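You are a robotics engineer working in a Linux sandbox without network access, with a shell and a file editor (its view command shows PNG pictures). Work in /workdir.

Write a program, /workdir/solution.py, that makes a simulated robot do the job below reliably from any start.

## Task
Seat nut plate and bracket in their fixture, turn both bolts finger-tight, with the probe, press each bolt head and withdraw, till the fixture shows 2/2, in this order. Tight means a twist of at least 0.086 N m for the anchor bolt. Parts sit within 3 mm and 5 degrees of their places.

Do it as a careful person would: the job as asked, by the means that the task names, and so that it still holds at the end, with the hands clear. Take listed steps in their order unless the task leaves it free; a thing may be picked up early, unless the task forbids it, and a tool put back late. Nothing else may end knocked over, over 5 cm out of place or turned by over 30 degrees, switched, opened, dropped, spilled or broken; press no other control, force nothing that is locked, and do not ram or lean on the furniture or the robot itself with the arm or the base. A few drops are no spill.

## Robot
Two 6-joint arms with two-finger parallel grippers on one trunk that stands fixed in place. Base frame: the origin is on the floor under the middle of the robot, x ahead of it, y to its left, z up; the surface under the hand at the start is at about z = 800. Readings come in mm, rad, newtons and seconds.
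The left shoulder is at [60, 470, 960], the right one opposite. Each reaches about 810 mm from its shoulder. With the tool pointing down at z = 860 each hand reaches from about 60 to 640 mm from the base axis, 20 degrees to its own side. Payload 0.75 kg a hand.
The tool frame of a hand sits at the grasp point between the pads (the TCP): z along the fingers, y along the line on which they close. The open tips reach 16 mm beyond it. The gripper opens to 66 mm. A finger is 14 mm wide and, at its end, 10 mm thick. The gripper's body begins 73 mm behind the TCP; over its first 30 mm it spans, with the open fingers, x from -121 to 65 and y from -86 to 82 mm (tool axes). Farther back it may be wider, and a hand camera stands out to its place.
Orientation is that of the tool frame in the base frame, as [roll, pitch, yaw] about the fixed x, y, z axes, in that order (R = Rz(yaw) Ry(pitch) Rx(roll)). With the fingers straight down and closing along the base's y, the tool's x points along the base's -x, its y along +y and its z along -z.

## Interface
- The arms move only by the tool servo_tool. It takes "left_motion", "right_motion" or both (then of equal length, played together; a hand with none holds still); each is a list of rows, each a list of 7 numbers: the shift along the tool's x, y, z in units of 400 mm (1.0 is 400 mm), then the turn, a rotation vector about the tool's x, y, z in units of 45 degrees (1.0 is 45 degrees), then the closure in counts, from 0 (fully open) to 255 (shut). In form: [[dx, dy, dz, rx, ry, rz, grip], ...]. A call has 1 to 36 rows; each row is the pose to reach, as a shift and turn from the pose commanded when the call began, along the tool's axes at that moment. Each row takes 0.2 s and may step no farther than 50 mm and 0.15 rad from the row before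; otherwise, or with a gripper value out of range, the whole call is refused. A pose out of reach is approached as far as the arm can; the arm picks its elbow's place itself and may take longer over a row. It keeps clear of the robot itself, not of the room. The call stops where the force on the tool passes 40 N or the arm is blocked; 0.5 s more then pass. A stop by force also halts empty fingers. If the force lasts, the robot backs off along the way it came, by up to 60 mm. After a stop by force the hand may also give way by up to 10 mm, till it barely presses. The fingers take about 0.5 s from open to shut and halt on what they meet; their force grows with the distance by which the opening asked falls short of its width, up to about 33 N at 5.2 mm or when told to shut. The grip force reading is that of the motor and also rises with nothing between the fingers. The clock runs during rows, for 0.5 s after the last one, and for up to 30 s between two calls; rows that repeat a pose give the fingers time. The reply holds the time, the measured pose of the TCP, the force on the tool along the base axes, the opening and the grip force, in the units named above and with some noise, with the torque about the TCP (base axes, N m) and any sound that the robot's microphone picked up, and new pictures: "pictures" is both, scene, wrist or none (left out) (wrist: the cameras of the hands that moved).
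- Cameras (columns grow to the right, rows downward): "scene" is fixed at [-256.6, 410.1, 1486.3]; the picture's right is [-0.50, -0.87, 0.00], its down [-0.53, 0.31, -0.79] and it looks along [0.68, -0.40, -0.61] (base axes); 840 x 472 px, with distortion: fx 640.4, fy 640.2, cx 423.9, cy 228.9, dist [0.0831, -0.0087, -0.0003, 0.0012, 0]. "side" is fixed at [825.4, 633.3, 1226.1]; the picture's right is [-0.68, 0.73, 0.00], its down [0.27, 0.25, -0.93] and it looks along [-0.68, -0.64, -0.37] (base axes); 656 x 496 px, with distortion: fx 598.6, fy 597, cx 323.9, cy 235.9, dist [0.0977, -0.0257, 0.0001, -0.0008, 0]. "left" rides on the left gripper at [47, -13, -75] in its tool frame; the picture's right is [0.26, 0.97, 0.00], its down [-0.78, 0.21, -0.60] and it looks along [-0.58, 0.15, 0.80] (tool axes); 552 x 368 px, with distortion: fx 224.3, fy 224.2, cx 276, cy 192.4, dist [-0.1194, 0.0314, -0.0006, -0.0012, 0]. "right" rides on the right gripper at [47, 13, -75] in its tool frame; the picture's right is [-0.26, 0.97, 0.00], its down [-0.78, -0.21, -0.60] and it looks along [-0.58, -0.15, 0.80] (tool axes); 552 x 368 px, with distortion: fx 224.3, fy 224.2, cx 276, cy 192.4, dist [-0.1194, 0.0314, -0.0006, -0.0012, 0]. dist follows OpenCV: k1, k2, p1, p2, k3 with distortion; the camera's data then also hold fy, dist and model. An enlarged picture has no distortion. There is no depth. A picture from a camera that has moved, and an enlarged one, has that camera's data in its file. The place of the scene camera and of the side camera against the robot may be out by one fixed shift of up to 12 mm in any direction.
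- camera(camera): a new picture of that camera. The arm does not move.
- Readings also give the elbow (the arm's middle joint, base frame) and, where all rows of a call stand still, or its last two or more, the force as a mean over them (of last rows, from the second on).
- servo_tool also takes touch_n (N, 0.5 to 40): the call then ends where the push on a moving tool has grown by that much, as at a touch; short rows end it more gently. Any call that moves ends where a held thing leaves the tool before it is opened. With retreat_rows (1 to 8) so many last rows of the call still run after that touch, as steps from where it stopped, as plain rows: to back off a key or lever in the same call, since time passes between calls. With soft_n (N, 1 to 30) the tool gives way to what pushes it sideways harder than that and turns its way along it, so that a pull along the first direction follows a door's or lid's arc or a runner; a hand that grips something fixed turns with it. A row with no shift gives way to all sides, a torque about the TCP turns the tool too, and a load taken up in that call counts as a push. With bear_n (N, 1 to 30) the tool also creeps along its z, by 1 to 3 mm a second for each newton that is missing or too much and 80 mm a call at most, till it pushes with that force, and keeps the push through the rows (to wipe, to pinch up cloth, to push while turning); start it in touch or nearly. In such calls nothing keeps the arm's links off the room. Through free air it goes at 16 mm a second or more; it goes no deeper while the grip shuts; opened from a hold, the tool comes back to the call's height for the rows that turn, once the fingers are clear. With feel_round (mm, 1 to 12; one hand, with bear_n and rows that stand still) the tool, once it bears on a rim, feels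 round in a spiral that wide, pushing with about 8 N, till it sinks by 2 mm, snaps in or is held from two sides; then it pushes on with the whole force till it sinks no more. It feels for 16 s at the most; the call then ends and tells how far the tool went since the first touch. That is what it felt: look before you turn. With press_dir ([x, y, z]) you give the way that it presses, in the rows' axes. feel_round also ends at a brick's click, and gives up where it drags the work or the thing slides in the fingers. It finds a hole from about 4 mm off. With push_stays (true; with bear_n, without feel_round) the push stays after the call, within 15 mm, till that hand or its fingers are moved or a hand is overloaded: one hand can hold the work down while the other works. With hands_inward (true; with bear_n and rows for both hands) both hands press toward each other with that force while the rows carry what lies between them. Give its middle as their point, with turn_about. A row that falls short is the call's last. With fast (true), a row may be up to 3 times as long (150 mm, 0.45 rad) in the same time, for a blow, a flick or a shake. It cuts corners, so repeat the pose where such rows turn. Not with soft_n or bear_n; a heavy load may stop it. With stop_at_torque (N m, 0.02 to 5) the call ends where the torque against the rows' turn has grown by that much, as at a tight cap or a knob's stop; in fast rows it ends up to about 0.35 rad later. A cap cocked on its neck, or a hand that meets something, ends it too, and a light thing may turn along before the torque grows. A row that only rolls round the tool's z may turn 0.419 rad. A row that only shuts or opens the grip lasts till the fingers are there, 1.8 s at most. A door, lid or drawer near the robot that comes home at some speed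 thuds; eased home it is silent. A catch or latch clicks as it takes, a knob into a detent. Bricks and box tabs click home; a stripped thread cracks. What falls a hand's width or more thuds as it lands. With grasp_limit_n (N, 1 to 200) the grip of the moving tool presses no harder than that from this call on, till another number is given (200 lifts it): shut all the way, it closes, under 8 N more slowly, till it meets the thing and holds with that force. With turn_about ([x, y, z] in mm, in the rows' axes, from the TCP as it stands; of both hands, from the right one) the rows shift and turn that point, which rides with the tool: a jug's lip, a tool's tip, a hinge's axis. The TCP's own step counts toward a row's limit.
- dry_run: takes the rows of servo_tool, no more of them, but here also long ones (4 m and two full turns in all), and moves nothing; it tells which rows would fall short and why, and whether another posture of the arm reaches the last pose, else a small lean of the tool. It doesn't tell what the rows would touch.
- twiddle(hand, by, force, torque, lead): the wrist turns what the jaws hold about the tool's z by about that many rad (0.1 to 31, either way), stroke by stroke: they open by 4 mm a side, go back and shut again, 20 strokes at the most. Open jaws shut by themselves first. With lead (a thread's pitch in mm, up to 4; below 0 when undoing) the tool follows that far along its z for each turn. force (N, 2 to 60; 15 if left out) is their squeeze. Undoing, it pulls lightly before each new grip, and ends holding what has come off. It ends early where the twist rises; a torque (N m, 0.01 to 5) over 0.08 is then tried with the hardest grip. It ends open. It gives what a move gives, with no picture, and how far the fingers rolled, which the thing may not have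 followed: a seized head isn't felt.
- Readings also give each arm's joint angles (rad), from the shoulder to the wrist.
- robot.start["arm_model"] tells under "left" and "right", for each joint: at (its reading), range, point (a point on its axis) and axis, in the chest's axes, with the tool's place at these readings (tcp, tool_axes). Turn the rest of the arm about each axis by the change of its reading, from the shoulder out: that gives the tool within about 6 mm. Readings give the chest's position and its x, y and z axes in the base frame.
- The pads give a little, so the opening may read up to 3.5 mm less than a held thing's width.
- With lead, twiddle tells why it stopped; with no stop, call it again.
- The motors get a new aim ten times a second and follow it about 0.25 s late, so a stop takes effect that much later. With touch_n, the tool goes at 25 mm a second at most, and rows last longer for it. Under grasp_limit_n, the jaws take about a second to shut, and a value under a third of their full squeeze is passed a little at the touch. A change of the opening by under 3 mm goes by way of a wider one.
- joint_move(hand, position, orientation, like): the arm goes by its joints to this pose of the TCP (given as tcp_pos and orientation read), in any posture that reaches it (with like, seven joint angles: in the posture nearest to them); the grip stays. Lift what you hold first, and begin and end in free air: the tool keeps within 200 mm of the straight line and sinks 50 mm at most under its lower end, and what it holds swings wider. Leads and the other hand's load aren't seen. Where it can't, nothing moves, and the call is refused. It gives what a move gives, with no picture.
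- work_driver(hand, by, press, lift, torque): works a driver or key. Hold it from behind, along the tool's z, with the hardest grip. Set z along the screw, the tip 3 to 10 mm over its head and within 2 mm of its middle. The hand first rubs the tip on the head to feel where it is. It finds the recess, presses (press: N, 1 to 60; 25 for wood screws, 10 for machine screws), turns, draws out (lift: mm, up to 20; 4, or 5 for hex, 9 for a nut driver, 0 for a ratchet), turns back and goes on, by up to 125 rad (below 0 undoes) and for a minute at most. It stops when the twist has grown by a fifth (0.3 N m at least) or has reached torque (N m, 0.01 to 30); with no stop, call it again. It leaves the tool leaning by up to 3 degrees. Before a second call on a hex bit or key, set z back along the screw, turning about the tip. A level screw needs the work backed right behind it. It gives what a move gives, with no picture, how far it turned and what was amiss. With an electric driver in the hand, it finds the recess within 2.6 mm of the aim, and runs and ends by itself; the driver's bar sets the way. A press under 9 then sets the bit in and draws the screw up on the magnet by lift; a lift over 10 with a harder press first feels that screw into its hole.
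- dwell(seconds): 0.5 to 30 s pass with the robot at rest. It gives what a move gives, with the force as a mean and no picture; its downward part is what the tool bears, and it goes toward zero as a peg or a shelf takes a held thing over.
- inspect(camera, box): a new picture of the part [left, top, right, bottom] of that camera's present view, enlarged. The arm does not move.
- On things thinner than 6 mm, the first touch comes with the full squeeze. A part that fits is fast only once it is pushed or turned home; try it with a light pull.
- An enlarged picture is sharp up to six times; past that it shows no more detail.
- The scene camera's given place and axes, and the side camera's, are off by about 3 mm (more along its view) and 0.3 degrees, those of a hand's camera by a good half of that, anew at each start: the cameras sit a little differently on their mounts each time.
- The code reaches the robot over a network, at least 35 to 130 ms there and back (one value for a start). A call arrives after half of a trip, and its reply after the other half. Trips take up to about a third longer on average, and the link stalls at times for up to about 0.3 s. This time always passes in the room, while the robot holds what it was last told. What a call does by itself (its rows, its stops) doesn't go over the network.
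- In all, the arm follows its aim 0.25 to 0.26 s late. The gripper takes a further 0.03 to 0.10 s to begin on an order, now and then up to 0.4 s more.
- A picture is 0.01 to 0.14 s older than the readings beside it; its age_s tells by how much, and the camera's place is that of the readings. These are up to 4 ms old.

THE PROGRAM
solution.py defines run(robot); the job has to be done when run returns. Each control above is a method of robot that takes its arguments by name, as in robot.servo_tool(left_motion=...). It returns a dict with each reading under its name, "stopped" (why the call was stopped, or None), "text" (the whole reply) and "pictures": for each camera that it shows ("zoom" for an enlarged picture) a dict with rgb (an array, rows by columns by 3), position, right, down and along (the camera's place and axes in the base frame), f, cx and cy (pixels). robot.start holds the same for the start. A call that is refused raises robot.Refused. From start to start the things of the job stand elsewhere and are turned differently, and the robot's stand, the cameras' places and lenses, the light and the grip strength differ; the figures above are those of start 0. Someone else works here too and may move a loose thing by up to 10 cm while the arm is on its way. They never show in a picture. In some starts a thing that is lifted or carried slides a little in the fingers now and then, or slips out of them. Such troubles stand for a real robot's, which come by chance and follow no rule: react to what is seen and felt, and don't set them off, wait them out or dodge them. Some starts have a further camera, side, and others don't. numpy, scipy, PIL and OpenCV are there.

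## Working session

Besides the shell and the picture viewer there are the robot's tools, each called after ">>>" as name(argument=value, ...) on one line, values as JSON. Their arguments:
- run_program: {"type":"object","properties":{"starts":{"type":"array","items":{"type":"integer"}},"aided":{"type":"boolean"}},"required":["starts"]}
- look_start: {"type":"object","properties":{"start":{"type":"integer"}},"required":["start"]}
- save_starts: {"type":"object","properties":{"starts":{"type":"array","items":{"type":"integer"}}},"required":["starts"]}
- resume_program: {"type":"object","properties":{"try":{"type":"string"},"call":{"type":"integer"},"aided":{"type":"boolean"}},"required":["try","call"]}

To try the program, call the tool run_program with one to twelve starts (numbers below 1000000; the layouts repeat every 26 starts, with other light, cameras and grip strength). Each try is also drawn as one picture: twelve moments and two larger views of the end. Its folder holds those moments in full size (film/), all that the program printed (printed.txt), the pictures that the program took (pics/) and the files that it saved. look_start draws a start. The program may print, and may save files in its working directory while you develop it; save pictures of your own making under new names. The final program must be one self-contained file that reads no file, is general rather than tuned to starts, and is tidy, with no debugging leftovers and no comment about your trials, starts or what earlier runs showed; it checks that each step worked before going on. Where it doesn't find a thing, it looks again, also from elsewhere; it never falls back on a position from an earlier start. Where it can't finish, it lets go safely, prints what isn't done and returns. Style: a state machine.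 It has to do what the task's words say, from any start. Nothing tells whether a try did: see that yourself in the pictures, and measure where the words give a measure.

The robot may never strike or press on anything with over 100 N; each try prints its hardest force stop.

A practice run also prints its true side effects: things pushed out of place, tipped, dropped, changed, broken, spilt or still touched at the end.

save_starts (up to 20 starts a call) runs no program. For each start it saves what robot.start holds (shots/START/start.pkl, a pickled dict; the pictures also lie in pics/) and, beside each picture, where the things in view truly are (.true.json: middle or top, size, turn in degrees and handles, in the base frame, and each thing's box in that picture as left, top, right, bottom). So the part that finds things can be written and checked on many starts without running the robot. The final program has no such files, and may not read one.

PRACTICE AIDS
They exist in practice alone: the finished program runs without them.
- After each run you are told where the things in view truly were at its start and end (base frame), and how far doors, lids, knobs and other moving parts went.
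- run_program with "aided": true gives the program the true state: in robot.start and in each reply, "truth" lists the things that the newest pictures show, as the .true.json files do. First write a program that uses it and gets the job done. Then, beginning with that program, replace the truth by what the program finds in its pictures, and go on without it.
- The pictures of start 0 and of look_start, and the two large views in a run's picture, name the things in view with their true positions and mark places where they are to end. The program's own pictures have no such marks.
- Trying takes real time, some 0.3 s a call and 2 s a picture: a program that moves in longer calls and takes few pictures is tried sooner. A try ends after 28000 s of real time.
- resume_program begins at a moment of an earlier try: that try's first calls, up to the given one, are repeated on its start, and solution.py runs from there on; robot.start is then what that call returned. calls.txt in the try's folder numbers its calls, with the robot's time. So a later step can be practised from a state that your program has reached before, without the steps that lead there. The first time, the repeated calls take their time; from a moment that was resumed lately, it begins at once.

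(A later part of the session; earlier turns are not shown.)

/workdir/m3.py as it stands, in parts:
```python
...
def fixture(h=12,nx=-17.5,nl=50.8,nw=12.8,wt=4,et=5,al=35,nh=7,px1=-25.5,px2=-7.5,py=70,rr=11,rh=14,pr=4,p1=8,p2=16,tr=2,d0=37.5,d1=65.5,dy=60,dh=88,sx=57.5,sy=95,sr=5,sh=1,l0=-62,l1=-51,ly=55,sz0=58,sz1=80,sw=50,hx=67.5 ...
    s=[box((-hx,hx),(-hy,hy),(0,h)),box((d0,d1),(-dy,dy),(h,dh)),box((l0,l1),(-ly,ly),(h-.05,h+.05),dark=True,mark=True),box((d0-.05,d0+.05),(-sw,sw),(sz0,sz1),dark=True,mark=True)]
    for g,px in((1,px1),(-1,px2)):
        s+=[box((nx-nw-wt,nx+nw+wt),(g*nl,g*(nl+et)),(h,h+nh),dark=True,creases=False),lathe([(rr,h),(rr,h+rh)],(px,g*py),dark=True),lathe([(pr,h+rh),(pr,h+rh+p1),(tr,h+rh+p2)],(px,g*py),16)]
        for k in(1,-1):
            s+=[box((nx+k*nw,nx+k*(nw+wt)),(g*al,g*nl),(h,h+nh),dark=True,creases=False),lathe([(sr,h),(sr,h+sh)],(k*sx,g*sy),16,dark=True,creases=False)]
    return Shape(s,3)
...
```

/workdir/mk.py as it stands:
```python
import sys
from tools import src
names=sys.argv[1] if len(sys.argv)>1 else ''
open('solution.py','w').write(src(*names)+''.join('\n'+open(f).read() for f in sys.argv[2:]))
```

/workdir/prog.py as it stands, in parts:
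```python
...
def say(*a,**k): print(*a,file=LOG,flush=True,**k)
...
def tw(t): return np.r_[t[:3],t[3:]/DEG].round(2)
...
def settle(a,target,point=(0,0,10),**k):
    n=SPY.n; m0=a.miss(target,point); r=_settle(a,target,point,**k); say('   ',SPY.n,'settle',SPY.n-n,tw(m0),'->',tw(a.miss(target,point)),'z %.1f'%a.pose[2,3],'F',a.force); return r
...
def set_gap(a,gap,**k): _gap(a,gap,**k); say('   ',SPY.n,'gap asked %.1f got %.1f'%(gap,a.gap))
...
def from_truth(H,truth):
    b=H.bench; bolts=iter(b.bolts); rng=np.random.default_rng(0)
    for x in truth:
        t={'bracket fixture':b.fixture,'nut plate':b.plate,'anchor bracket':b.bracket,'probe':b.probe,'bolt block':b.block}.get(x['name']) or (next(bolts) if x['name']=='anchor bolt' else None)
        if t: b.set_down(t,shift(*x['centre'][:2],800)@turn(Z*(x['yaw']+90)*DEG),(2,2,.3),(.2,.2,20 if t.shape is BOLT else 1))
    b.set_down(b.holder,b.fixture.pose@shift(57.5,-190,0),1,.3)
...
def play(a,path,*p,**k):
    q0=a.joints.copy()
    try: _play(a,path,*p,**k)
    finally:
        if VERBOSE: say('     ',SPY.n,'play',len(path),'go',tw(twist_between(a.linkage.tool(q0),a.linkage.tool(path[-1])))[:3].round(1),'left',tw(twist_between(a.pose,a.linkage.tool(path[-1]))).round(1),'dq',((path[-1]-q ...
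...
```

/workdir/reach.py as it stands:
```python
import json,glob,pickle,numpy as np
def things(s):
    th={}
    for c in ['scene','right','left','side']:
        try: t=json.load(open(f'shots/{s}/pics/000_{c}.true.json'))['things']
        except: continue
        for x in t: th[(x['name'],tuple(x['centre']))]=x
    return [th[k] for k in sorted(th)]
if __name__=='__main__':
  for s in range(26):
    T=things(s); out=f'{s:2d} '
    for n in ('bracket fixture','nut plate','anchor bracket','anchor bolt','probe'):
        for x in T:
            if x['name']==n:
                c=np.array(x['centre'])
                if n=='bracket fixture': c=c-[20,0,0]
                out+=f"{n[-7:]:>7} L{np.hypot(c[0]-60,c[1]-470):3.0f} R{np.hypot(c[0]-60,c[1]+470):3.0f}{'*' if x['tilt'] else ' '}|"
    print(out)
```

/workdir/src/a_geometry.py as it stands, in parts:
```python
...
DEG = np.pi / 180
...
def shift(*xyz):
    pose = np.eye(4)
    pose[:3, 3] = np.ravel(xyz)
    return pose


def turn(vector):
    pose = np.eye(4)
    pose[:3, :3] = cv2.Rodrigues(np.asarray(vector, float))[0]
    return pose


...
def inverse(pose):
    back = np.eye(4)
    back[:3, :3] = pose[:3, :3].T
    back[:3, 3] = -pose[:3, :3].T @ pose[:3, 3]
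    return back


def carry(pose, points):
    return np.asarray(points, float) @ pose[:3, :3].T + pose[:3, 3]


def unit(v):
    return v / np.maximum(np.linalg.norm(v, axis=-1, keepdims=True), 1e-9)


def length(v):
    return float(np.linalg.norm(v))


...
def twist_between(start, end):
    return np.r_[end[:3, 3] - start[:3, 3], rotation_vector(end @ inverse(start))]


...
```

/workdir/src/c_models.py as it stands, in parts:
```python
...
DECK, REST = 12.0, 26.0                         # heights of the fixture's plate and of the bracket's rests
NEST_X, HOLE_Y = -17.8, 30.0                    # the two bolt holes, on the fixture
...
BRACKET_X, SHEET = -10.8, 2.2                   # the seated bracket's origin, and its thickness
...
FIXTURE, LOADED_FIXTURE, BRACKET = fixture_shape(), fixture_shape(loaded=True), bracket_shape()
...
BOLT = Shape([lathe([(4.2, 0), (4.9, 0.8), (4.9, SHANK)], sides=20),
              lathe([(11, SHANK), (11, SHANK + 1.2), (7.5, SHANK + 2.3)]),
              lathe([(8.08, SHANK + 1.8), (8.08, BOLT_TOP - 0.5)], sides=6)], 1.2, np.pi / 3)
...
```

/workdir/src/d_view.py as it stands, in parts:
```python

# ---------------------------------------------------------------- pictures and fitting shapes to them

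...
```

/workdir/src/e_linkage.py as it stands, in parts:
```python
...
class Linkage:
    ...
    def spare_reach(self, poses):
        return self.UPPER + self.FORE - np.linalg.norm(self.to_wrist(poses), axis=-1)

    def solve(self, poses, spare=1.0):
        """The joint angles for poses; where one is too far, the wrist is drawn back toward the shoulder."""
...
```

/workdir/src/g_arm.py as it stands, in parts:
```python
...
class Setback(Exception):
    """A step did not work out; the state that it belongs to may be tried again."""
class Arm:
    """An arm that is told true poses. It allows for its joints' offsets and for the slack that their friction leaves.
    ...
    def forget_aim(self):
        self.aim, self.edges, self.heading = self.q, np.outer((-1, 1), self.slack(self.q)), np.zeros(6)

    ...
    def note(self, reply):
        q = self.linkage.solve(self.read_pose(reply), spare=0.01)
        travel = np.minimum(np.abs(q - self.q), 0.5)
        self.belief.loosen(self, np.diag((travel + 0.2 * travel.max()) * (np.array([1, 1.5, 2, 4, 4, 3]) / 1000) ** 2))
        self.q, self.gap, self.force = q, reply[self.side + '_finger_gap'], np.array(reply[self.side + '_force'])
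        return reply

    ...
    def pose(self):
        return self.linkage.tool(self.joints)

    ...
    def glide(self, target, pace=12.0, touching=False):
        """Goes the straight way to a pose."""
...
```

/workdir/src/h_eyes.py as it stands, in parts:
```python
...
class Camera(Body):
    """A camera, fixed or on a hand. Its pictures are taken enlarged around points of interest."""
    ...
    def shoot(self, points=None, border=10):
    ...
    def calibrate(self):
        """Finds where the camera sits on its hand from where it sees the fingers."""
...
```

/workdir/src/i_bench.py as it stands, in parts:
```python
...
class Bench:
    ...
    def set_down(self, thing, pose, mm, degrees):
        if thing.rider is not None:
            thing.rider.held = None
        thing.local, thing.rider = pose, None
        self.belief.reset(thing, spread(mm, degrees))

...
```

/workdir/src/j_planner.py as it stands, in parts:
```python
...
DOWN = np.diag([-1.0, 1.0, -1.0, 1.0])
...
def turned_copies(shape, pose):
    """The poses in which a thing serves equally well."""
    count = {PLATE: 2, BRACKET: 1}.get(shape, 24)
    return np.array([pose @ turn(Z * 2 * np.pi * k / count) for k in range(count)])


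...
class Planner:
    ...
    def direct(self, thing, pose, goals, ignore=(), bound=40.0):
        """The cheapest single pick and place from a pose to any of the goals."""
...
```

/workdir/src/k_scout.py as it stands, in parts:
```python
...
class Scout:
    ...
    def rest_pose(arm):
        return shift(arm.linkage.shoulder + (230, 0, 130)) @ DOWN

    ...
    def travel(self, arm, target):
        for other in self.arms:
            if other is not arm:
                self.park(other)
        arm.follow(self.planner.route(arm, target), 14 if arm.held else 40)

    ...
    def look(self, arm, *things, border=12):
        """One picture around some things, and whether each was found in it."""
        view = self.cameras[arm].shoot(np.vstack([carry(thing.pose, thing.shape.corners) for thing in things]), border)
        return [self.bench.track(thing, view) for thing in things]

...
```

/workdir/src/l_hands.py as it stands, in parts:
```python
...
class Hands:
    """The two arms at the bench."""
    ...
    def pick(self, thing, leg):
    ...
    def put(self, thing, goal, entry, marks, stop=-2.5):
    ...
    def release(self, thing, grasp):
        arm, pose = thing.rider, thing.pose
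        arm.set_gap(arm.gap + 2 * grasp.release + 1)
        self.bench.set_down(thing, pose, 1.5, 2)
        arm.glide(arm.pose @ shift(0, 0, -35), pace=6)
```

View /workdir/start0/pics/000_scene.png

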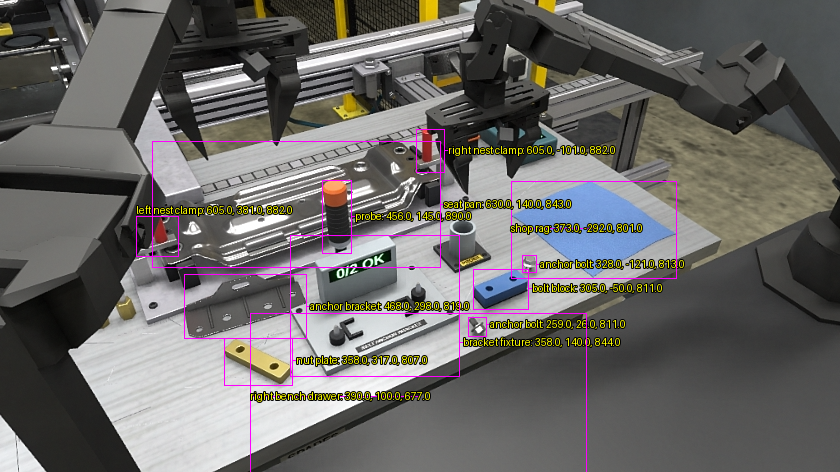

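```bash
cd /workdir && cat > test3.py <<'EOF'
VERBOSE=False
def test(robot):
    H=Hands(robot); b=H.bench; from_truth(H,robot.start['truth'])
    for a in H.arms[::-1]:
        H.travel(a,shift(0,0,-110)@H.rest_pose(a)@shift(-90,0,0)); say('calib',H.cameras[a].calibrate(),H.cameras[a].local[:3,3])
        for dx,yaw,z in ((-70,0,200),(-40,-.9,150),(-40,.9,150)):
            T=b.fixture.pose@shift(dx,0,z)@turn(Z*yaw)@DOWN
            d=(a.linkage.shoulder-T[:3,3])*[1,1,0]; 
            if length(d)>500: T=shift(unit(d)*(length(d)-500))@T
            H.travel(a,T); H.look(a,b.fixture,border=30)
    def tru(name,near=None):
        robot.camera(camera='scene'); t1=robot.truth
        xs=[x for x in t1 if x['name']==name]
        if near is not None: xs.sort(key=lambda x:length(np.array(x['centre'])-near))
        return xs[0]
    def wiggle(arm,thing,goal,z):
        for r in (2.5,):
            T=shift(0,0,z)@goal@inverse(thing.local)
            P=[shift(r*np.cos(t)*min(1,t/2,(4*np.pi-t)/2),r*np.sin(t)*min(1,t/2,(4*np.pi-t)/2),0)@T for t in np.linspace(0,4*np.pi,22)]
            arm.play(arm.linkage.solve(np.array(P)),touching=True)
    def move(thing,rel0,entry,marks,stop=-2.5):
      for attempt in range(5):
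       try:
        t=time.time(); up=shift(0,0,max(stop,0)); leg=H.planner.direct(thing,thing.pose,turned_copies(thing.shape,b.fixture.pose@up@rel0))
        say('PLAN',thing.name,leg.cost,leg.arm.side,'%.1fs'%(time.time()-t),'lean',np.degrees(np.arccos(-leg.grasp.hold[2,2])))
        rel=inverse(b.fixture.pose@up)@leg.goal
        H.pick(thing,leg); say('in hand',tw(twist_between(inverse(leg.grasp.hold),thing.local)))
        if leg.arm.gap<1: raise Setback('empty')
        H.put(thing,lambda:b.fixture.pose@rel,entry,marks,stop); say('at',tw(twist_between(b.fixture.pose@rel,thing.pose)),'in hand',tw(twist_between(inverse(leg.grasp.hold),thing.local)))
        if thing is b.plate: wiggle(leg.arm,thing,b.fixture.pose@rel,-2)
        H.release(thing,leg.grasp); b.set_down(thing,b.fixture.pose@rel,1,1); H.look(leg.arm,*marks,thing); say('left at',tw(twist_between(b.fixture.pose@rel,thing.pose)))
        return leg.arm
       except Setback as e:
        a=leg.arm; say('SETBACK',e); a.set_gap(max(a.gap+10,20)); thing.rider=None; a.held=None; a.glide(shift(0,0,60)@a.pose)
        x=tru({'bracket':'anchor bracket','nut plate':'nut plate'}.get(thing.name,'anchor bolt'),a.pose[:3,3]); say('truth',x['centre'],x['tilt'])
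        b.set_down(thing,shift(*x['centre'][:2],800)@turn(Z*(x['yaw']+90)*DEG),(2,2,.3),(.2,.2,1))
      raise Setback('gave up')
    move(b.plate,shift(NEST_X,0,DECK),6.8,[b.fixture])
    move(b.bracket,shift(BRACKET_X,0,REST),16.8,[b.fixture],9.5)
    b.fixture.shape=LOADED_FIXTURE
    b.bolts.sort(key=lambda t:-t.pose[1,3])
    for bolt,y in zip(b.bolts,(HOLE_Y,-HOLE_Y)):
        a=move(bolt,shift(NEST_X,y,REST-2),4.2,[b.fixture,b.bracket])
        def tool(z,yaw=0): return shift(bolt.pose[0,3],bolt.pose[1,3],z)@turn(Z*yaw)@DOWN
        a.set_gap(24); z=800+24+19.5+16.2
        H.travel(a,tool(z+25)); H.look(a,b.fixture,bolt); a.glide(tool(z+1),pace=3); a.settle(tool(z))
        H.look(a,b.fixture,bolt)
        def truth():
            H.cameras[a].shoot(carry(bolt.pose,BOLT.corners),15)
            xs=[x for x in robot.truth if x['name']=='anchor bolt']; xs.sort(key=lambda x:length(np.array(x['centre'])-bolt.middle))
            return [(x['centre'],x['yaw'],x['tilt']) for x in xs][:1]
        def roll(to,dz=0,**k):
            d=to-a.aim[5]; n=int(abs(d)/.4)+1
            rows=[[0,0,dz*i/n/400,0,0,d*i/n/(np.pi/4),a.closure] for i in range(1,n+1)]
            r=a.note(robot.servo_tool(**{a.side+'_motion':rows+rows[-1:]*2},**k))
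            a.aim=a.aim.copy(); a.aim[5]=to
            if r['stopped']: a.forget_aim()
            say('roll',a.q[5].round(2),'off',(a.pose[:3,3]-bolt.pose[:3,3]),a.gap,a.force,r[a.side+'_moment'],r['t'])
            return r['stopped']
        for k in range(14):
            roll(-2.4)
            T=shift(*bolt.pose[:2,3],0)@shift(0,0,bolt.pose[2,3]+20+16.2)@turn(Z*np.arctan2(-a.pose[1,0],-a.pose[0,0]))@DOWN
            a.settle(T,across=.7,upward=.8,degrees=1.5)
            a.set_gap(0); st=roll(2.4,stop_at_torque=.2); a.set_gap(23)
            t=truth(); say('truth',t)
            bolt.local[2,3]=t[0][0][2]-13
            if st: break
        a.glide(shift(0,0,60)@a.pose)
    for c in('scene','side'):
        if c in robot.start['pictures']: Camera(robot,c,H.belief).shoot(carry(b.fixture.pose,[NEST_X,0,30]),70)
EOF
python mk.py abcdefghijl prog.py test3.py; python - <<'EOF'
import sys; sys.path.insert(0,'/workdir')
from reach import things
for s in (3,11,14,18):
    print(s,[(t['name'],t['centre']) for t in things(s) if t['name'] in('probe','anchor bolt','bracket fixture')] if isinstance(things(s),list) else things(s))
EOF
```

```text
3 [('anchor bolt', [263.0, -73.0, 813.0]), ('anchor bolt', [443.0, -50.0, 813.0]), ('bracket fixture', [358.0, 40.0, 844.0]), ('probe', [472.0, 143.0, 890.0])]
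11 [('anchor bolt', [292.0, -317.0, 813.0]), ('anchor bolt', [445.0, -277.0, 813.0]), ('bracket fixture', [358.0, -10.0, 844.0]), ('probe', [458.0, 94.0, 890.0])]
14 [('anchor bolt', [253.0, 160.0, 813.0]), ('anchor bolt', [452.0, 4.0, 813.0]), ('bracket fixture', [358.0, 140.0, 844.0]), ('probe', [465.0, 63.0, 890.0])]
18 [('anchor bolt', [436.0, 141.0, 813.0]), ('anchor bolt', [455.0, -228.0, 813.0]), ('bracket fixture', [358.0, 40.0, 844.0]), ('probe', [448.0, -56.0, 890.0])]
```

>>> run_program(starts=[14,3,11], aided=true)

```text
start 14: the program ran to its end; ended at 456 s after 302 calls; force stops 0; side effects: none; picture: runs/020_start14/film.png
truly, at the start (base frame, mm): nut plate middle [308.0, 349.0, 807.0], turned -112.0 degrees; anchor bracket middle [417.0, 396.0, 819.0], turned 107.0 degrees; anchor bolt middle [253.0, 160.0, 813.0], turned 20.0 degrees; anchor bolt middle [452.0, 4.0, 813.0], turned -130.0 degrees; probe middle [465.0, 63.0, 890.0], turned -162.0 degrees; bracket fixture middle [358.0, 140.0, 844.0], turned -90.0 degrees; shop rag middle [373.0, -292.0, 801.0]; left nest clamp middle [605.0, 381.0, 882.0], turned to 0.0 degrees (shut 0.0, open 100.0); alignment pin middle [545.0, 450.0, 827.0], turned -70.0 degrees; battery charger plug middle [740.0, -380.0, 940.0], turned -90.0 degrees; alignment pin middle [545.0, 485.0, 827.0], turned -90.0 degrees; battery charger middle [660.0, -340.0, 823.0], turned -90.0 degrees; battery charger cord middle [710.0, -375.0, 828.0]; seat pan middle [629.0, 140.0, 843.0], turned -90.0 degrees; battery pack middle [700.0, -230.0, 826.0], turned -90.0 degrees
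truly, at the end (base frame, mm): nut plate middle [340.0, 140.0, 819.0], turned 90.0 degrees; anchor bracket middle [347.0, 141.0, 845.0], turned -90.0 degrees; anchor bolt middle [341.0, 170.0, 827.0], turned 43.0 degrees; anchor bolt middle [478.0, -43.0, 809.0], turned 149.0 degrees; probe middle [465.0, 63.0, 890.0], turned -162.0 degrees; bracket fixture middle [358.0, 140.0, 844.0], turned -90.0 degrees; right nest clamp middle [605.0, -101.0, 882.0], turned to 0.0 degrees (shut 0.0, open 100.0); bolt block middle [305.0, -50.0, 811.0], turned -90.0 degrees; seat pan middle [629.0, 140.0, 843.0], turned -90.0 degrees; shop rag middle [373.0, -292.0, 801.0]; right bench drawer middle [390.0, 100.0, 677.0], slid to 0.0 (shut 0.0, open 330.0); battery pack middle [700.0, -230.0, 826.0], turned -90.0 degrees; battery charger middle [660.0, -340.0, 823.0], turned -90.0 degrees; alignment pin middle [545.0, 485.0, 827.0], turned -90.0 degrees; alignment pin middle [545.0, 450.0, 827.0], turned -70.0 degrees; left nest clamp middle [605.0, 381.0, 882.0], turned to 0.0 degrees (shut 0.0, open 100.0)
truly, parts that move: left nest clamp turns from 0 (shut) to 100 (open) degrees: 0 at the start, 0 to 0 on the way, 0 at the end; right bench drawer slides from 0 (shut) to 330 (open) mm: 0 at the start, 0 to 0 on the way, 0 at the end; right nest clamp turns from 0 (shut) to 100 (open) degrees: 0 at the start, 0 to 0 on the way, 0 at the end
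EXC

start 3: the program ran to its end; ended at 423 s after 296 calls; force stops 0; side effects: anchor bracket is still touched; picture: runs/020_start3/film.png
truly, at the start (base frame, mm): nut plate middle [260.0, 138.0, 807.0], turned 106.0 degrees; anchor bracket middle [338.0, 328.0, 819.0], turned 48.0 degrees; anchor bolt middle [443.0, -50.0, 813.0], turned 125.0 degrees; anchor bolt middle [263.0, -73.0, 813.0], turned 119.0 degrees; probe middle [472.0, 143.0, 890.0], turned 96.0 degrees; bracket fixture middle [358.0, 40.0, 844.0], turned -90.0 degrees; bolt block middle [305.0, -150.0, 811.0], turned -90.0 degrees; right bench drawer middle [390.0, 0.0, 677.0], slid to 0.0 (shut 0.0, open 330.0); right nest clamp middle [605.0, -201.0, 882.0], turned to 0.0 degrees (shut 0.0, open 100.0); seat pan middle [630.0, 40.0, 843.0], turned -90.0 degrees; left nest clamp middle [605.0, 281.0, 882.0], turned to 0.0 degrees (shut 0.0, open 100.0); alignment pin middle [545.0, 350.0, 827.0], turned -70.0 degrees; shop rag middle [373.0, -392.0, 801.0]
truly, at the end (base frame, mm): nut plate middle [340.0, 41.0, 822.0], turned 90.0 degrees; anchor bracket middle [347.0, 39.0, 849.0], turned -90.0 degrees; anchor bolt middle [340.0, 70.0, 838.0], turned 144.0 degrees; anchor bolt middle [263.0, -73.0, 813.0], turned 119.0 degrees; probe middle [472.0, 143.0, 890.0], turned 96.0 degrees; bracket fixture middle [358.0, 40.0, 844.0], turned -90.0 degrees; right bench drawer middle [390.0, 0.0, 677.0], slid to 0.0 (shut 0.0, open 330.0); bolt block middle [305.0, -150.0, 811.0], turned -90.0 degrees; seat pan middle [630.0, 40.0, 843.0], turned -90.0 degrees; left nest clamp middle [605.0, 281.0, 882.0], turned to 0.0 degrees (shut 0.0, open 100.0); alignment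 pin middle [545.0, 350.0, 827.0], turned -70.0 degrees; flange bolt middle [545.0, 465.0, 826.0], turned -44.0 degrees; right nest clamp middle [605.0, -201.0, 882.0], turned to 0.0 degrees (shut 0.0, open 100.0); alignment pin middle [545.0, 385.0, 827.0], turned -90.0 degrees; flange bolt middle [580.0, 465.0, 826.0], turned 25.0 degrees; bolt tray middle [580.0, 510.0, 818.0], turned -90.0 degrees
truly, parts that move: right bench drawer slides from 0 (shut) to 330 (open) mm: 0 at the start, 0 to 0 on the way, 0 at the end; right nest clamp turns from 0 (shut) to 100 (open) degrees: 0 at the start, 0 to 0 on the way, 0 at the end; left nest clamp turns from 0 (shut) to 100 (open) degrees: 0 at the start, 0 to 0 on the way, 0 at the end
EXC

start 11: the program ran to its end; ended at 321 s after 239 calls; force stops 1, the hardest at 40 N; side effects: none; picture: runs/020_start11/film.png
truly, at the start (base frame, mm): nut plate middle [255.0, 17.0, 807.0], turned 107.0 degrees; anchor bracket middle [398.0, 307.0, 819.0], turned -83.0 degrees; anchor bolt middle [445.0, -277.0, 813.0], turned -70.0 degrees; anchor bolt middle [292.0, -317.0, 813.0], turned -22.0 degrees; probe middle [458.0, 94.0, 890.0], turned -78.0 degrees; bracket fixture middle [358.0, -10.0, 844.0], turned -90.0 degrees; bolt block middle [305.0, -200.0, 811.0], turned -90.0 degrees; left nest clamp middle [605.0, 231.0, 882.0], turned to 0.0 degrees (shut 0.0, open 100.0); alignment pin middle [545.0, 300.0, 827.0], turned -70.0 degrees; alignment pin middle [545.0, 335.0, 827.0], turned -90.0 degrees; right nest clamp middle [605.0, -251.0, 882.0], turned to 0.0 degrees (shut 0.0, open 100.0); flange bolt middle [545.0, 415.0, 826.0], turned -44.0 degrees; seat pan middle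 [629.0, -10.0, 843.0], turned -90.0 degrees; right bench drawer middle [390.0, -50.0, 677.0], slid to 0.0 (shut 0.0, open 330.0); flange bolt middle [580.0, 415.0, 826.0], turned 25.0 degrees; shop rag middle [373.0, -442.0, 801.0]
truly, at the end (base frame, mm): nut plate middle [341.0, -8.0, 823.0], turned 90.0 degrees; anchor bracket middle [348.0, -11.0, 850.0], turned -90.0 degrees; anchor bolt middle [340.0, 14.0, 842.0], turned -50.0 degrees; anchor bolt middle [292.0, -317.0, 813.0], turned -22.0 degrees; probe middle [458.0, 94.0, 890.0], turned -78.0 degrees; bracket fixture middle [358.0, -10.0, 844.0], turned -90.0 degrees; bolt block middle [305.0, -200.0, 811.0], turned -90.0 degrees; seat pan middle [629.0, -10.0, 843.0], turned -90.0 degrees; left nest clamp middle [605.0, 231.0, 882.0], turned to 0.0 degrees (shut 0.0, open 100.0); alignment pin middle [545.0, 300.0, 827.0], turned -70.0 degrees; flange bolt middle [545.0, 460.0, 826.0], turned -67.0 degrees; flange bolt middle [545.0, 505.0, 826.0], turned -90.0 degrees; flange bolt middle [545.0, 415.0, 826.0], turned -44.0 degrees; right nest clamp middle [605.0, -251.0, 882.0], turned to 0.0 degrees (shut 0.0, open 100.0); alignment pin middle [545.0, 335.0, 827.0], turned -90.0 degrees; flange bolt middle [580.0, 460.0, 826.0], turned 2.0 degrees
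truly, parts that move: left nest clamp turns from 0 (shut) to 100 (open) degrees: 0 at the start, 0 to 0 on the way, 0 at the end; right nest clamp turns from 0 (shut) to 100 (open) degrees: 0 at the start, 0 to 0 on the way, 0 at the end; right bench drawer slides from 0 (shut) to 330 (open) mm: 0 at the start, 0 to 0 on the way, 0 at the end
EXC
```

```bash
cd /workdir && grep -n -v ' fit \| settle ' runs/020_start14/log.txt | cut -c1-230 | sed -n '1,200p' | grep -v 'gap asked' | head -110
```

```text
1:calib True [ 46.32  14.46 -75.11]
5:calib True [ 47.01 -13.19 -76.36]
9:PLAN nut plate 0.2923692234626233 left 0.1s lean 0.0
20:in hand [-0.52 -0.25 -1.52  1.33  0.05  0.05]
26:   first [-0.06 -0.39  2.36  0.33  0.13 -0.09] [ 1.  -0.5  4.6]
27:   second [-0.03 -0.44  0.09  0.16  0.07 -0.2 ] [ 2.4 -2.1  7.3]
30:at [ 0.76 -0.36 -0.43 -0.14  0.1  -0.23] in hand [-0.96  0.27  1.04 -0.6  -0.64  0.28]
34:left at [ 0.64 -0.85 -1.38 -0.83  0.28  0.09]
35:PLAN bracket 2.4808400690271593 left 0.3s lean 0.0
46:in hand [-0.26  0.89  0.84 -2.33 -0.86 -0.54]
47:    71 servo_tool TEXT ['stopped in row 10 (left hand): the held thing left the tool; the commanded pose is now the measured one']
48:SETBACK the left arm was stopped: stopped in row 10 (left hand): the held thing left the tool; the commanded pose is now the measured one
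50:truth [400.0, 391.0, 819.0] 0
51:PLAN bracket 2.34114899213362 left 0.2s lean 0.0
62:in hand [ 0.28  0.14 -0.14 -0.31  0.12  0.13]
68:   first [-0.59 -0.34 12.67 -0.12  0.12  0.14] [ 2.6 -3.1  3.5]
69:   second [-0.52 -0.28  9.72 -0.13 -0.    0.03] [ 1.  -2.5  3.8]
72:at [ 0.31  0.16  9.61 -0.25 -0.1   0.06] in hand [-0.74  0.42 -0.67 -0.59 -1.04 -0.05]
76:left at [ 0.14 -0.65  1.01 -0.66  0.28 -0.14]
77:PLAN first bolt 0.05343833280383479 left 0.2s lean 0.0
88:in hand [ 1.   -0.72 -1.9   2.82 -0.02 -0.68]
96:   first [ 0.19 -0.45  1.39 -0.08 -0.09 -0.36] [ 0.  -1.3 11.2]
97:   second [ 0.19 -0.45  1.39 -0.08 -0.09 -0.36] [-5.8  4.3 10. ]
101:at [-0.02 -0.33  1.22 -0.24 -0.02 -0.56] in hand [ 1.21 -1.6  -2.59  3.55 -1.52 -0.35]
106:left at [-0.09  0.03 -0.87  0.54  1.25  0.51]
113:roll -2.4 off [ 0.66 -0.36 35.33] 23.3 [-7.5  8.   1.6] [-0.32, -0.15, 0.02] 256.9
116:roll 2.4 off [ 0.86 -0.28 35.73] 15.5 [-2.8  2.5  2.9] [0.09, 0.21, 0.05] 266.4
118:truth [([340.0, 169.0, 835.0], 149.0, 0)]
119:roll -2.4 off [ 0.76 -0.58 37.37] 23.0 [-6.3  7.7  2.1] [0.1, 0.18, 0.01] 271.3
122:roll 2.39 off [ 1.36 -0.49 35.54] 13.8 [-3.5  5.   0.4] [-0.09, 0.0, 0.08] 283.8
124:truth [([340.0, 169.0, 834.0], -122.0, 0)]
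125:roll -2.4 off [ 0.86 -0.68 36.82] 22.9 [-4.6  4.3  0.6] [0.14, 0.02, -0.09] 288.8
128:roll 2.39 off [-0.23  0.52 34.45] 15.5 [ 3.3 -4.1  6.2] [0.19, 0.03, 0.0] 301.4
130:truth [([339.0, 170.0, 833.0], -40.0, 0)]
131:roll -2.39 off [-0.52  1.13 34.84] 22.8 [-0.7  1.   0.8] [-0.3, -0.18, 0.03] 306.4
134:roll 2.4 off [ 0.77  0.33 36.34] 13.7 [ 1.3 -1.5 -0.2] [-0.05, -0.11, 0.01] 318.7
136:truth [([340.0, 170.0, 831.0], 58.0, 0)]
137:roll -2.4 off [ 0.86 -0.57 39.47] 22.8 [ 3.8 -3.8 -5.1] [-0.05, -0.13, -0.06] 323.1
140:roll 2.4 off [ 0.18  0.76 35.25] 15.8 [ 5.3 -4.6 -0.1] [0.18, -0.08, 0.0] 329.6
142:truth [([340.0, 170.0, 830.0], 142.0, 0)]
143:roll -2.39 off [-0.31  0.57 36.25] 22.6 [ 1.5 -1.7 -3.3] [-0.1, -0.13, -0.11] 334.6
146:roll 2.4 off [-0.51  1.17 36.04] 13.7 [-4.1  2.8  0. ] [-0.1, -0.34, 0.01] 339.1
148:truth [([339.0, 170.0, 829.0], -122.0, 0)]
149:roll -2.39 off [-0.51  0.97 37.04] 23.1 [ 2.1 -2.7 -3.2] [-0.16, -0.23, -0.07] 344.6
152:roll 2.39 off [-0.32  1.38 35.72] 15.7 [ 3.1 -2.6 -1. ] [-0.13, -0.02, 0.08] 356.9
154:truth [([340.0, 170.0, 828.0], -38.0, 0)]
155:roll -2.4 off [ 0.17  0.88 37.05] 22.7 [ 2.4 -2.7 -5.7] [-0.08, -0.21, -0.09] 361.9
158:roll 2.4 off [-0.32  1.39 36.19] 13.7 [ 0.7 -1.3 -0.2] [0.17, 0.15, 0.05] 374.5
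160:truth [([340.0, 170.0, 827.0], 58.0, 0)]
161:roll -2.4 off [ 1.17  1.77 38.2 ] 22.9 [ 1.3 -0.1 -3.8] [-0.04, -0.07, -0.03] 379.1
164:    257 servo_tool TEXT ['stopped in row 9 (left hand): the torque grew by the amount asked; the commanded pose is now the measured one']
165:roll 0.69 off [ 0.05  0.66 35.64] 14.5 [-3.   2.7 -1.7] [-0.14, -0.3, 0.01] 391.6
167:truth [([341.0, 170.0, 827.0], 43.0, 0)]
168:PLAN second bolt 6.6234347102053635 right 2.1s lean 24.000000000000004
171:SETBACK the second bolt is not where it was
173:truth [486.0, -14.0, 813.0] 180
174:PLAN second bolt 4.593414216306503 right 0.8s lean 24.000000000000004
185:in hand [-1.28 -0.07 -0.66 -0.22 -5.58 -1.3 ]
186:SETBACK empty
188:truth [478.0, -43.0, 809.0] 66
189:PLAN second bolt 3.2912028099370465 right 0.7s lean 15.999999999999995
192:SETBACK the second bolt is not where it was
194:truth [478.0, -43.0, 809.0] 66
195:PLAN second bolt 3.3065565957261125 right 0.5s lean 15.999999999999995
198:SETBACK the second bolt is not where it was
200:truth [478.0, -43.0, 809.0] 66
201:PLAN second bolt 3.30836159625769 right 0.6s lean 15.999999999999995
204:SETBACK the second bolt is not where it was
206:truth [478.0, -43.0, 809.0] 66
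207:Traceback (most recent call last):
208:  File "solution.py", line 1177, in run
209:    try: test(SPY)
210:         ~~~~^^^^^
211:  File "solution.py", line 1230, in test
212:    a=move(bolt,shift(NEST_X,y,REST-2),4.2,[b.fixture,b.bracket])
213:  File "solution.py", line 1224, in move
214:    raise Setback('gave up')
215:<run_path>.Setback: gave up
216:
```

```bash
cd /workdir && for s in 3 11; do echo == $s; awk '/PLAN nut/,/PLAN bracket/' runs/020_start$s/log.txt | cut -c1-200; done; ls runs/020_start3/*.jpg | head -30
```

```text
== 3
PLAN nut plate 0.8999556411342193 left 0.1s lean 0.0
    19 gap asked 39.8 got 39.9
    21 fit plate sup 0.87 seen 1.00 [ 1.83  2.4  -2.15  0.14 -0.77 -0.5 ] sd [4.06 4.23 1.08 0.44 0.42 3.26]
    23 fit plate sup 0.80 seen 1.00 [ 0.87 -0.6  -0.11 -0.59 -0.63 -0.  ] sd [0.49 0.69 0.81 0.39 0.36 0.31]
    24 settle 1 [ 1.08 -0.43 -8.77 -0.41 -0.07  0.65] -> [-0.18 -0.33 -0.53 -0.78 -0.18  0.48] z 834.0 F [-1.2  1.5  5.4]
    28 settle 3 [ 0.36  1.11 -1.68  0.08 -0.05 -0.18] -> [-0.    0.21 -0.03 -0.07  0.3   0.07] z 819.5 F [-0.9 -1.   3.8]
    29 fit plate sup 0.72 seen 1.00 [ 0.8  -0.46 -0.08 -0.16 -0.52 -0.17] sd [0.38 0.54 0.69 0.34 0.31 0.26]
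    30 settle 1 [ 1.4   0.09  0.64 -0.14 -0.11 -0.01] -> [ 0.55 -0.28  0.34 -0.2   0.03 -0.03] z 819.1 F [-2.8 -0.2  6.2]
    31 gap asked 0.0 got 23.6
    32 fit plate sup 0.77 seen 0.91 [ 0.36  0.19  0.69  0.36 -0.78 -0.11] sd [0.93 1.53 1.63 3.95 3.09 3.01]
    34 fit plate sup 0.82 seen 0.92 [ 0.08  0.05  0.02  0.09 -0.45  0.03] sd [1.05 1.11 1.24 3.03 3.04 3.01]
in hand [-0.38  0.9  -0.95 -1.22 -0.07  0.11]
    36 fit fix sup 0.68 seen 0.33 [-1.79  0.34  1.63  0.48  0.12  0.03] sd [1.04 1.34 1.08 0.37 0.34 0.32]
    36 fit plate sup 0.81 seen 0.90 [-0.41  0.19  0.16  0.3   0.72 -0.21] sd [1.02 1.12 1.23 2.04 2.07 2.02]
    38 fit fix sup 0.73 seen 0.31 [ 0.05  0.48  0.6   0.21 -0.08  0.04] sd [0.29 0.54 0.69 0.29 0.29 0.27]
    38 fit plate sup 0.82 seen 0.90 [-0.02  0.06  0.04 -0.04 -0.04 -0.03] sd [0.24 0.52 0.73 0.47 0.65 0.31]
    47 settle 8 [-1.01 -0.11  0.51  0.04  0.16 -0.26] -> [ 0.39 -0.24  3.2  -0.11  0.22 -0.35] z 837.5 F [-1.3  4.3  0.2]
   first [-0.06  0.12  5.95 -0.03 -0.04  0.06] [-4.1  5.5  4.8]
    50 fit fix sup 0.76 seen 0.32 [ 0.13  0.12  0.04  0.13 -0.07  0.05] sd [0.33 0.56 0.65 0.28 0.28 0.26]
    50 fit plate sup 0.78 seen 0.90 [-0.05 -0.05 -0.06 -0.48 -0.02 -0.07] sd [0.2  0.46 0.65 0.36 0.49 0.26]
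    52 settle 1 [ 0.53  1.26 -1.93  0.42  0.14  0.2 ] -> [-0.35  0.34  1.05 -0.09  0.26  0.19] z 839.7 F [-13.2  18.2  -1.1]
   first [-0.31 -0.37  5.63 -0.27 -0.24  0.05] [  8.7 -12.   12.1]
    55 fit fix sup 0.72 seen 0.32 [-0.02  0.04  0.07  0.13 -0.04  0.03] sd [0.33 0.55 0.64 0.26 0.27 0.24]
    55 fit plate sup 0.79 seen 0.90 [-0.03  0.09  0.23 -0.17  0.01 -0.11] sd [0.19 0.44 0.61 0.32 0.42 0.24]
    64 settle 8 [ 0.13 -0.7  -1.47  0.07  0.13 -0.17] -> [-0.34 -1.14  0.15 -0.41 -0.37 -0.22] z 840.6 F [-6.   9.8 -0.6]
   first [ 0.8  -0.49  4.88 -0.05  0.11 -0.02] [-0.4  2.7  5.7]
    67 fit fix sup 0.75 seen 0.31 [-0.17 -0.   -0.04  0.11 -0.01  0.05] sd [0.35 0.56 0.64 0.26 0.27 0.24]
    67 fit plate sup 0.80 seen 0.90 [ 0.01  0.04 -0.    0.23  0.02  0.02] sd [0.18 0.42 0.59 0.29 0.38 0.23]
    76 settle 8 [-0.26  0.87 -2.71 -0.03  0.14 -0.02] -> [ 0.57 -1.27  0.88 -0.9  -0.25  0.06] z 839.8 F [-11.5  15.6  -0.7]
   first [ 0.44 -1.35  5.74 -0.2  -0.01 -0.04] [ 7.1 -7.8 12.9]
    79 fit fix sup 0.74 seen 0.32 [-0.08  0.15  0.1   0.07  0.    0.01] sd [0.35 0.56 0.63 0.25 0.26 0.24]
    79 fit plate sup 0.80 seen 0.90 [-0.01  0.08  0.26 -0.19  0.01 -0.03] sd [0.18 0.42 0.58 0.28 0.35 0.23]
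    82 settle 2 [-1.01  0.47 -3.21 -0.1   0.04  0.09] -> [-0.12  0.    1.07 -0.48 -0.25 -0.14] z 839.6 F [-10.9  17.2  -1.3]
   first [ 1.14 -1.58  3.91 -0.32 -0.23 -0.3 ] [ 6.6 -9.3  6.7]
   second [ 1.11 -1.43  2.89 -0.49 -0.17 -0.2 ] [ 5.6 -6.4 10.7]
    85 fit fix sup 0.74 seen 0.32 [ 0.33  0.1   0.36  0.07 -0.08 -0.01] sd [0.31 0.51 0.6  0.25 0.25 0.23]
    85 fit plate sup 0.67 seen 0.86 [-0.   -0.24  0.01  0.47 -0.06 -0.15] sd [0.17 0.41 0.57 0.27 0.33 0.22]
at [-0.21 -1.54  2.42 -0.28 -0.09 -0.22] in hand [-0.13  0.54 -1.23 -0.63 -0.17  0.42]
    87 gap asked 31.5 got 31.9
    89 fit fix sup 0.72 seen 0.47 [-0.34 -0.12 -0.65  0.03  0.02  0.04] sd [0.37 0.62 0.67 0.25 0.25 0.23]
    89 fit plate sup 0.81 seen 0.77 [-0.17 -0.35 -0.19 -0.32  0.6   0.24] sd [1.86 1.73 1.24 1.03 1.03 1.23]
left at [-0.3  -0.24 -0.1  -0.31  0.62  0.28]
PLAN bracket 1.880081486918869 left 0.2s lean 0.0
== 11
PLAN nut plate 0.8025662974328853 right 0.2s lean 0.0
    19 gap asked 39.8 got 39.8
    22 fit plate sup 0.89 seen 1.00 [-0.34 -0.3   0.23  0.38 -0.44  0.18] sd [4.15 4.12 1.45 0.48 0.45 3.27]
    24 fit plate sup 0.80 seen 1.00 [-0.14  0.63 -0.16  0.19  0.06  0.15] sd [0.35 0.73 0.88 0.4  0.38 0.3 ]
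    29 settle 5 [ 0.09 -2.88 -7.51  0.34 -0.18  0.02] -> [-0.34  0.52  0.86  0.69  0.46  0.11] z 832.8 F [ -7.1 -16.7   0.2]
    38 settle 8 [ 1.72 -1.21  0.21 -0.02 -0.05 -0.04] -> [-0.76 -1.75 -0.19  0.07  0.27 -0.02] z 819.9 F [0.1 0.8 3.5]
    39 fit plate sup 0.80 seen 1.00 [-0.1   0.17  0.05  0.08  0.11  0.03] sd [0.37 0.66 0.73 0.35 0.35 0.26]
    47 settle 8 [-2.25 -2.49 -0.18  0.12  0.34  0.04] -> [ 0.99  1.2   0.93  1.29 -0.55 -0.05] z 818.7 F [-4.1 -9.8  2. ]
    48 gap asked 0.0 got 23.5
    49 fit plate sup 0.85 seen 0.88 [-0.86 -0.13 -0.44  0.31 -0.37  0.15] sd [0.93 1.52 1.64 3.93 3.11 3.01]
    51 fit plate sup 0.84 seen 0.86 [-0.09  0.09 -0.44  0.53  0.53 -0.14] sd [1.05 1.13 1.24 3.06 3.21 3.01]
in hand [-1.22 -0.62 -0.2   0.99 -1.91  0.02]
    53 fit fix sup 0.67 seen 0.33 [ 0.46 -0.94  0.11 -0.44  0.04  0.13] sd [1.14 1.37 0.85 0.35 0.35 0.33]
    53 fit plate sup 0.88 seen 0.88 [ 0.02 -0.26  0.34 -0.97 -1.03  0.39] sd [1.02 1.12 1.23 2.04 2.07 2.02]
    55 fit fix sup 0.67 seen 0.29 [ 0.15  0.06  0.15 -0.22 -0.02  0.06] sd [0.33 0.55 0.67 0.29 0.3  0.28]
    55 fit plate sup 0.86 seen 0.87 [ 0.04 -0.08  0.14  0.16 -0.09  0.03] sd [0.36 0.51 0.73 0.46 1.36 0.31]
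    64 settle 8 [ 1.88  0.55 -1.85  0.01 -0.16  0.04] -> [ 0.38  0.52  2.46  0.13 -0.11  0.16] z 838.6 F [-10.4 -18.6  -0.9]
   first [ 1.2   2.15  5.82  0.43 -0.36  0.24] [-1.2 -0.9  7.1]
    67 fit fix sup 0.70 seen 0.30 [ 0.11 -0.22  0.2  -0.19  0.    0.06] sd [0.35 0.56 0.65 0.28 0.29 0.26]
    67 fit plate sup 0.87 seen 0.88 [ 0.07  0.04 -0.1   0.09 -0.19  0.04] sd [0.31 0.46 0.64 0.36 1.12 0.26]
    76 settle 8 [ 1.45  0.79  0.78  0.48 -0.29  0.15] -> [ 0.24  1.23  2.57  0.78 -0.    0.33] z 838.5 F [ -9.1 -14.6  -1.5]
   first [ 2.31  2.96  6.13  0.41 -0.44 -0.28] [-1.3  0.1  4.3]
    79 fit fix sup 0.69 seen 0.29 [-0.22 -0.16  0.1  -0.15 -0.   -0.04] sd [0.36 0.55 0.65 0.27 0.29 0.25]
    79 fit plate sup 0.87 seen 0.87 [-0.   -0.04  0.07  0.07 -0.02  0.03] sd [0.27 0.43 0.62 0.32 0.98 0.24]
    88 settle 8 [-0.09 -1.74 -6.4  -0.42  0.17 -0.21] -> [ 0.01 -0.3  -2.62 -0.79  0.72  0.14] z 843.7 F [10.7 15.6 -7.1]
   first [-1.7  -2.03  5.08 -0.15  0.01 -0.12] [-12.9 -19.6   3.8]
    91 fit fix sup 0.70 seen 0.30 [ 0.13 -0.2   0.03 -0.09 -0.04 -0.02] sd [0.38 0.56 0.66 0.27 0.28 0.25]
    91 fit plate sup 0.85 seen 0.87 [-0.04 -0.02  0.08  0.05  0.07  0.  ] sd [0.25 0.41 0.6  0.29 0.88 0.23]
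    97 settle 5 [-0.75 -0.82 -4.16 -0.38  0.08  0.12] -> [ 0.05  0.13  0.27 -0.49  0.36 -0.22] z 840.8 F [ 0.6  0.9 -6.3]
   first [ 0.45  2.38  6.09  0.6  -0.32 -0.  ] [-5.9 -8.7  3.4]
    100 fit fix sup 0.71 seen 0.29 [ 0.09  0.05  0.34 -0.09 -0.02  0.01] sd [0.34 0.54 0.64 0.26 0.27 0.24]
    100 fit plate sup 0.86 seen 0.87 [-0.02 -0.03  0.07  0.06  0.1   0.05] sd [0.24 0.41 0.59 0.28 0.81 0.23]
    104 settle 3 [-0.69 -0.67 -2.51 -0.12  0.06 -0.12] -> [ 0.26  0.04 -0.81 -0.05  0.18 -0.01] z 841.9 F [-2.8 -4.3 -8.6]
   first [ 0.06  2.25  5.62  0.62 -0.25  0.12] [-1.9 -3.1  5.6]
    107 fit fix sup 0.71 seen 0.29 [-0.08  0.02 -0.06 -0.09 -0.   -0.01] sd [0.32 0.53 0.63 0.25 0.27 0.24]
    107 fit plate sup 0.88 seen 0.87 [-0.01 -0.07  0.11  0.04 -0.02  0.03] sd [0.23 0.4  0.57 0.27 0.75 0.22]
at [ 1.67  1.23 14.2   0.17 -0.07 -0.25] in hand [-0.95 -0.64 -0.51  2.24 -1.37 -0.39]
    109 gap asked 31.5 got 31.7
    111 fit fix sup 0.73 seen 0.43 [-0.01 -0.22 -0.46 -0.09  0.03 -0.02] sd [0.42 0.67 0.7  0.25 0.26 0.23]
    111 fit plate sup 0.70 seen 1.00 [-1.45  2.14 -0.13 -0.21 -0.12  0.32] sd [1.83 1.72 1.25 1.03 1.04 1.21]
left at [-1.46  1.91  0.04 -0.22 -0.11  0.36]
PLAN bracket 3.2417536300692347 left 0.2s lean 0.0
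runs/020_start3/f005_fix.jpg
runs/020_start3/f007_fix.jpg
runs/020_start3/f009_fix.jpg
runs/020_start3/f014_fix.jpg
runs/020_start3/f016_fix.jpg
runs/020_start3/f018_fix.jpg
runs/020_start3/f021_plate.jpg
runs/020_start3/f023_plate.jpg
runs/020_start3/f029_plate.jpg
runs/020_start3/f032_plate.jpg
runs/020_start3/f034_plate.jpg
runs/020_start3/f036_fix.jpg
runs/020_start3/f036_plate.jpg
runs/020_start3/f038_fix.jpg
runs/020_start3/f038_plate.jpg
runs/020_start3/f050_fix.jpg
runs/020_start3/f050_plate.jpg
runs/020_start3/f055_fix.jpg
runs/020_start3/f055_plate.jpg
runs/020_start3/f067_fix.jpg
runs/020_start3/f067_plate.jpg
runs/020_start3/f079_fix.jpg
runs/020_start3/f079_plate.jpg
runs/020_start3/f085_fix.jpg
runs/020_start3/f085_plate.jpg
runs/020_start3/f089_fix.jpg
runs/020_start3/f089_plate.jpg
runs/020_start3/f092_bracket.jpg
runs/020_start3/f094_bracket.jpg
runs/020_start3/f098_bracket.jpg
```

```bash
cd /workdir && cat > test4.py <<'EOF'
VERBOSE=True
DATA=[]
_send=Arm.send
def send(a,aims,**k):
    q0=a.q.copy(); a0=a.aim.copy(); _send(a,aims,**k); DATA.append(dict(side=a.side,q0=q0,aim0=a0,aims=np.array(aims),q=a.q.copy(),F=a.force,tag=TAG[0]))
Arm.send=send
TAG=['']
def test(robot):
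    H=Hands(robot); b=H.bench; from_truth(H,robot.start['truth']); rng=np.random.default_rng(1)
    for a in H.arms:
        T=b.fixture.pose@shift(-30,0,110)@turn(Z*np.pi/2*(1 if a.side=='left' else -1))@DOWN
        if a.linkage.spare_reach(T)<8: continue
        TAG[0]='go'; H.travel(a,T); say('ARM',a.side,a.linkage.spare_reach(T),a.q)
        for k in range(10):
            TAG[0]='settle'; a.settle(shift(rng.normal(0,1.5,3))@T,across=.35,upward=1.8,degrees=(.9,.9,.3))
        TAG[0]='raw'
        for k in range(90):
            j=rng.random(6)<.5
            aim=a.aim+j*rng.choice([-1,1],6)*rng.choice([.002,.005,.01,.02,.03],6)*np.array([.5,1.5,1,.5,.7,.5])
            base=a.linkage.solve(T); aim=np.clip(aim,base-np.array([.012,.05,.03,.02,.02,.02]),base+np.array([.012,.03,.03,.02,.02,.02]))
            a.send([aim]*2)
        a.forget_aim() if False else None
    pickle.dump(DATA,open('data.pkl','wb'))
EOF
python mk.py abcdefghijl prog.py test4.py
```

```text
(no output)
```

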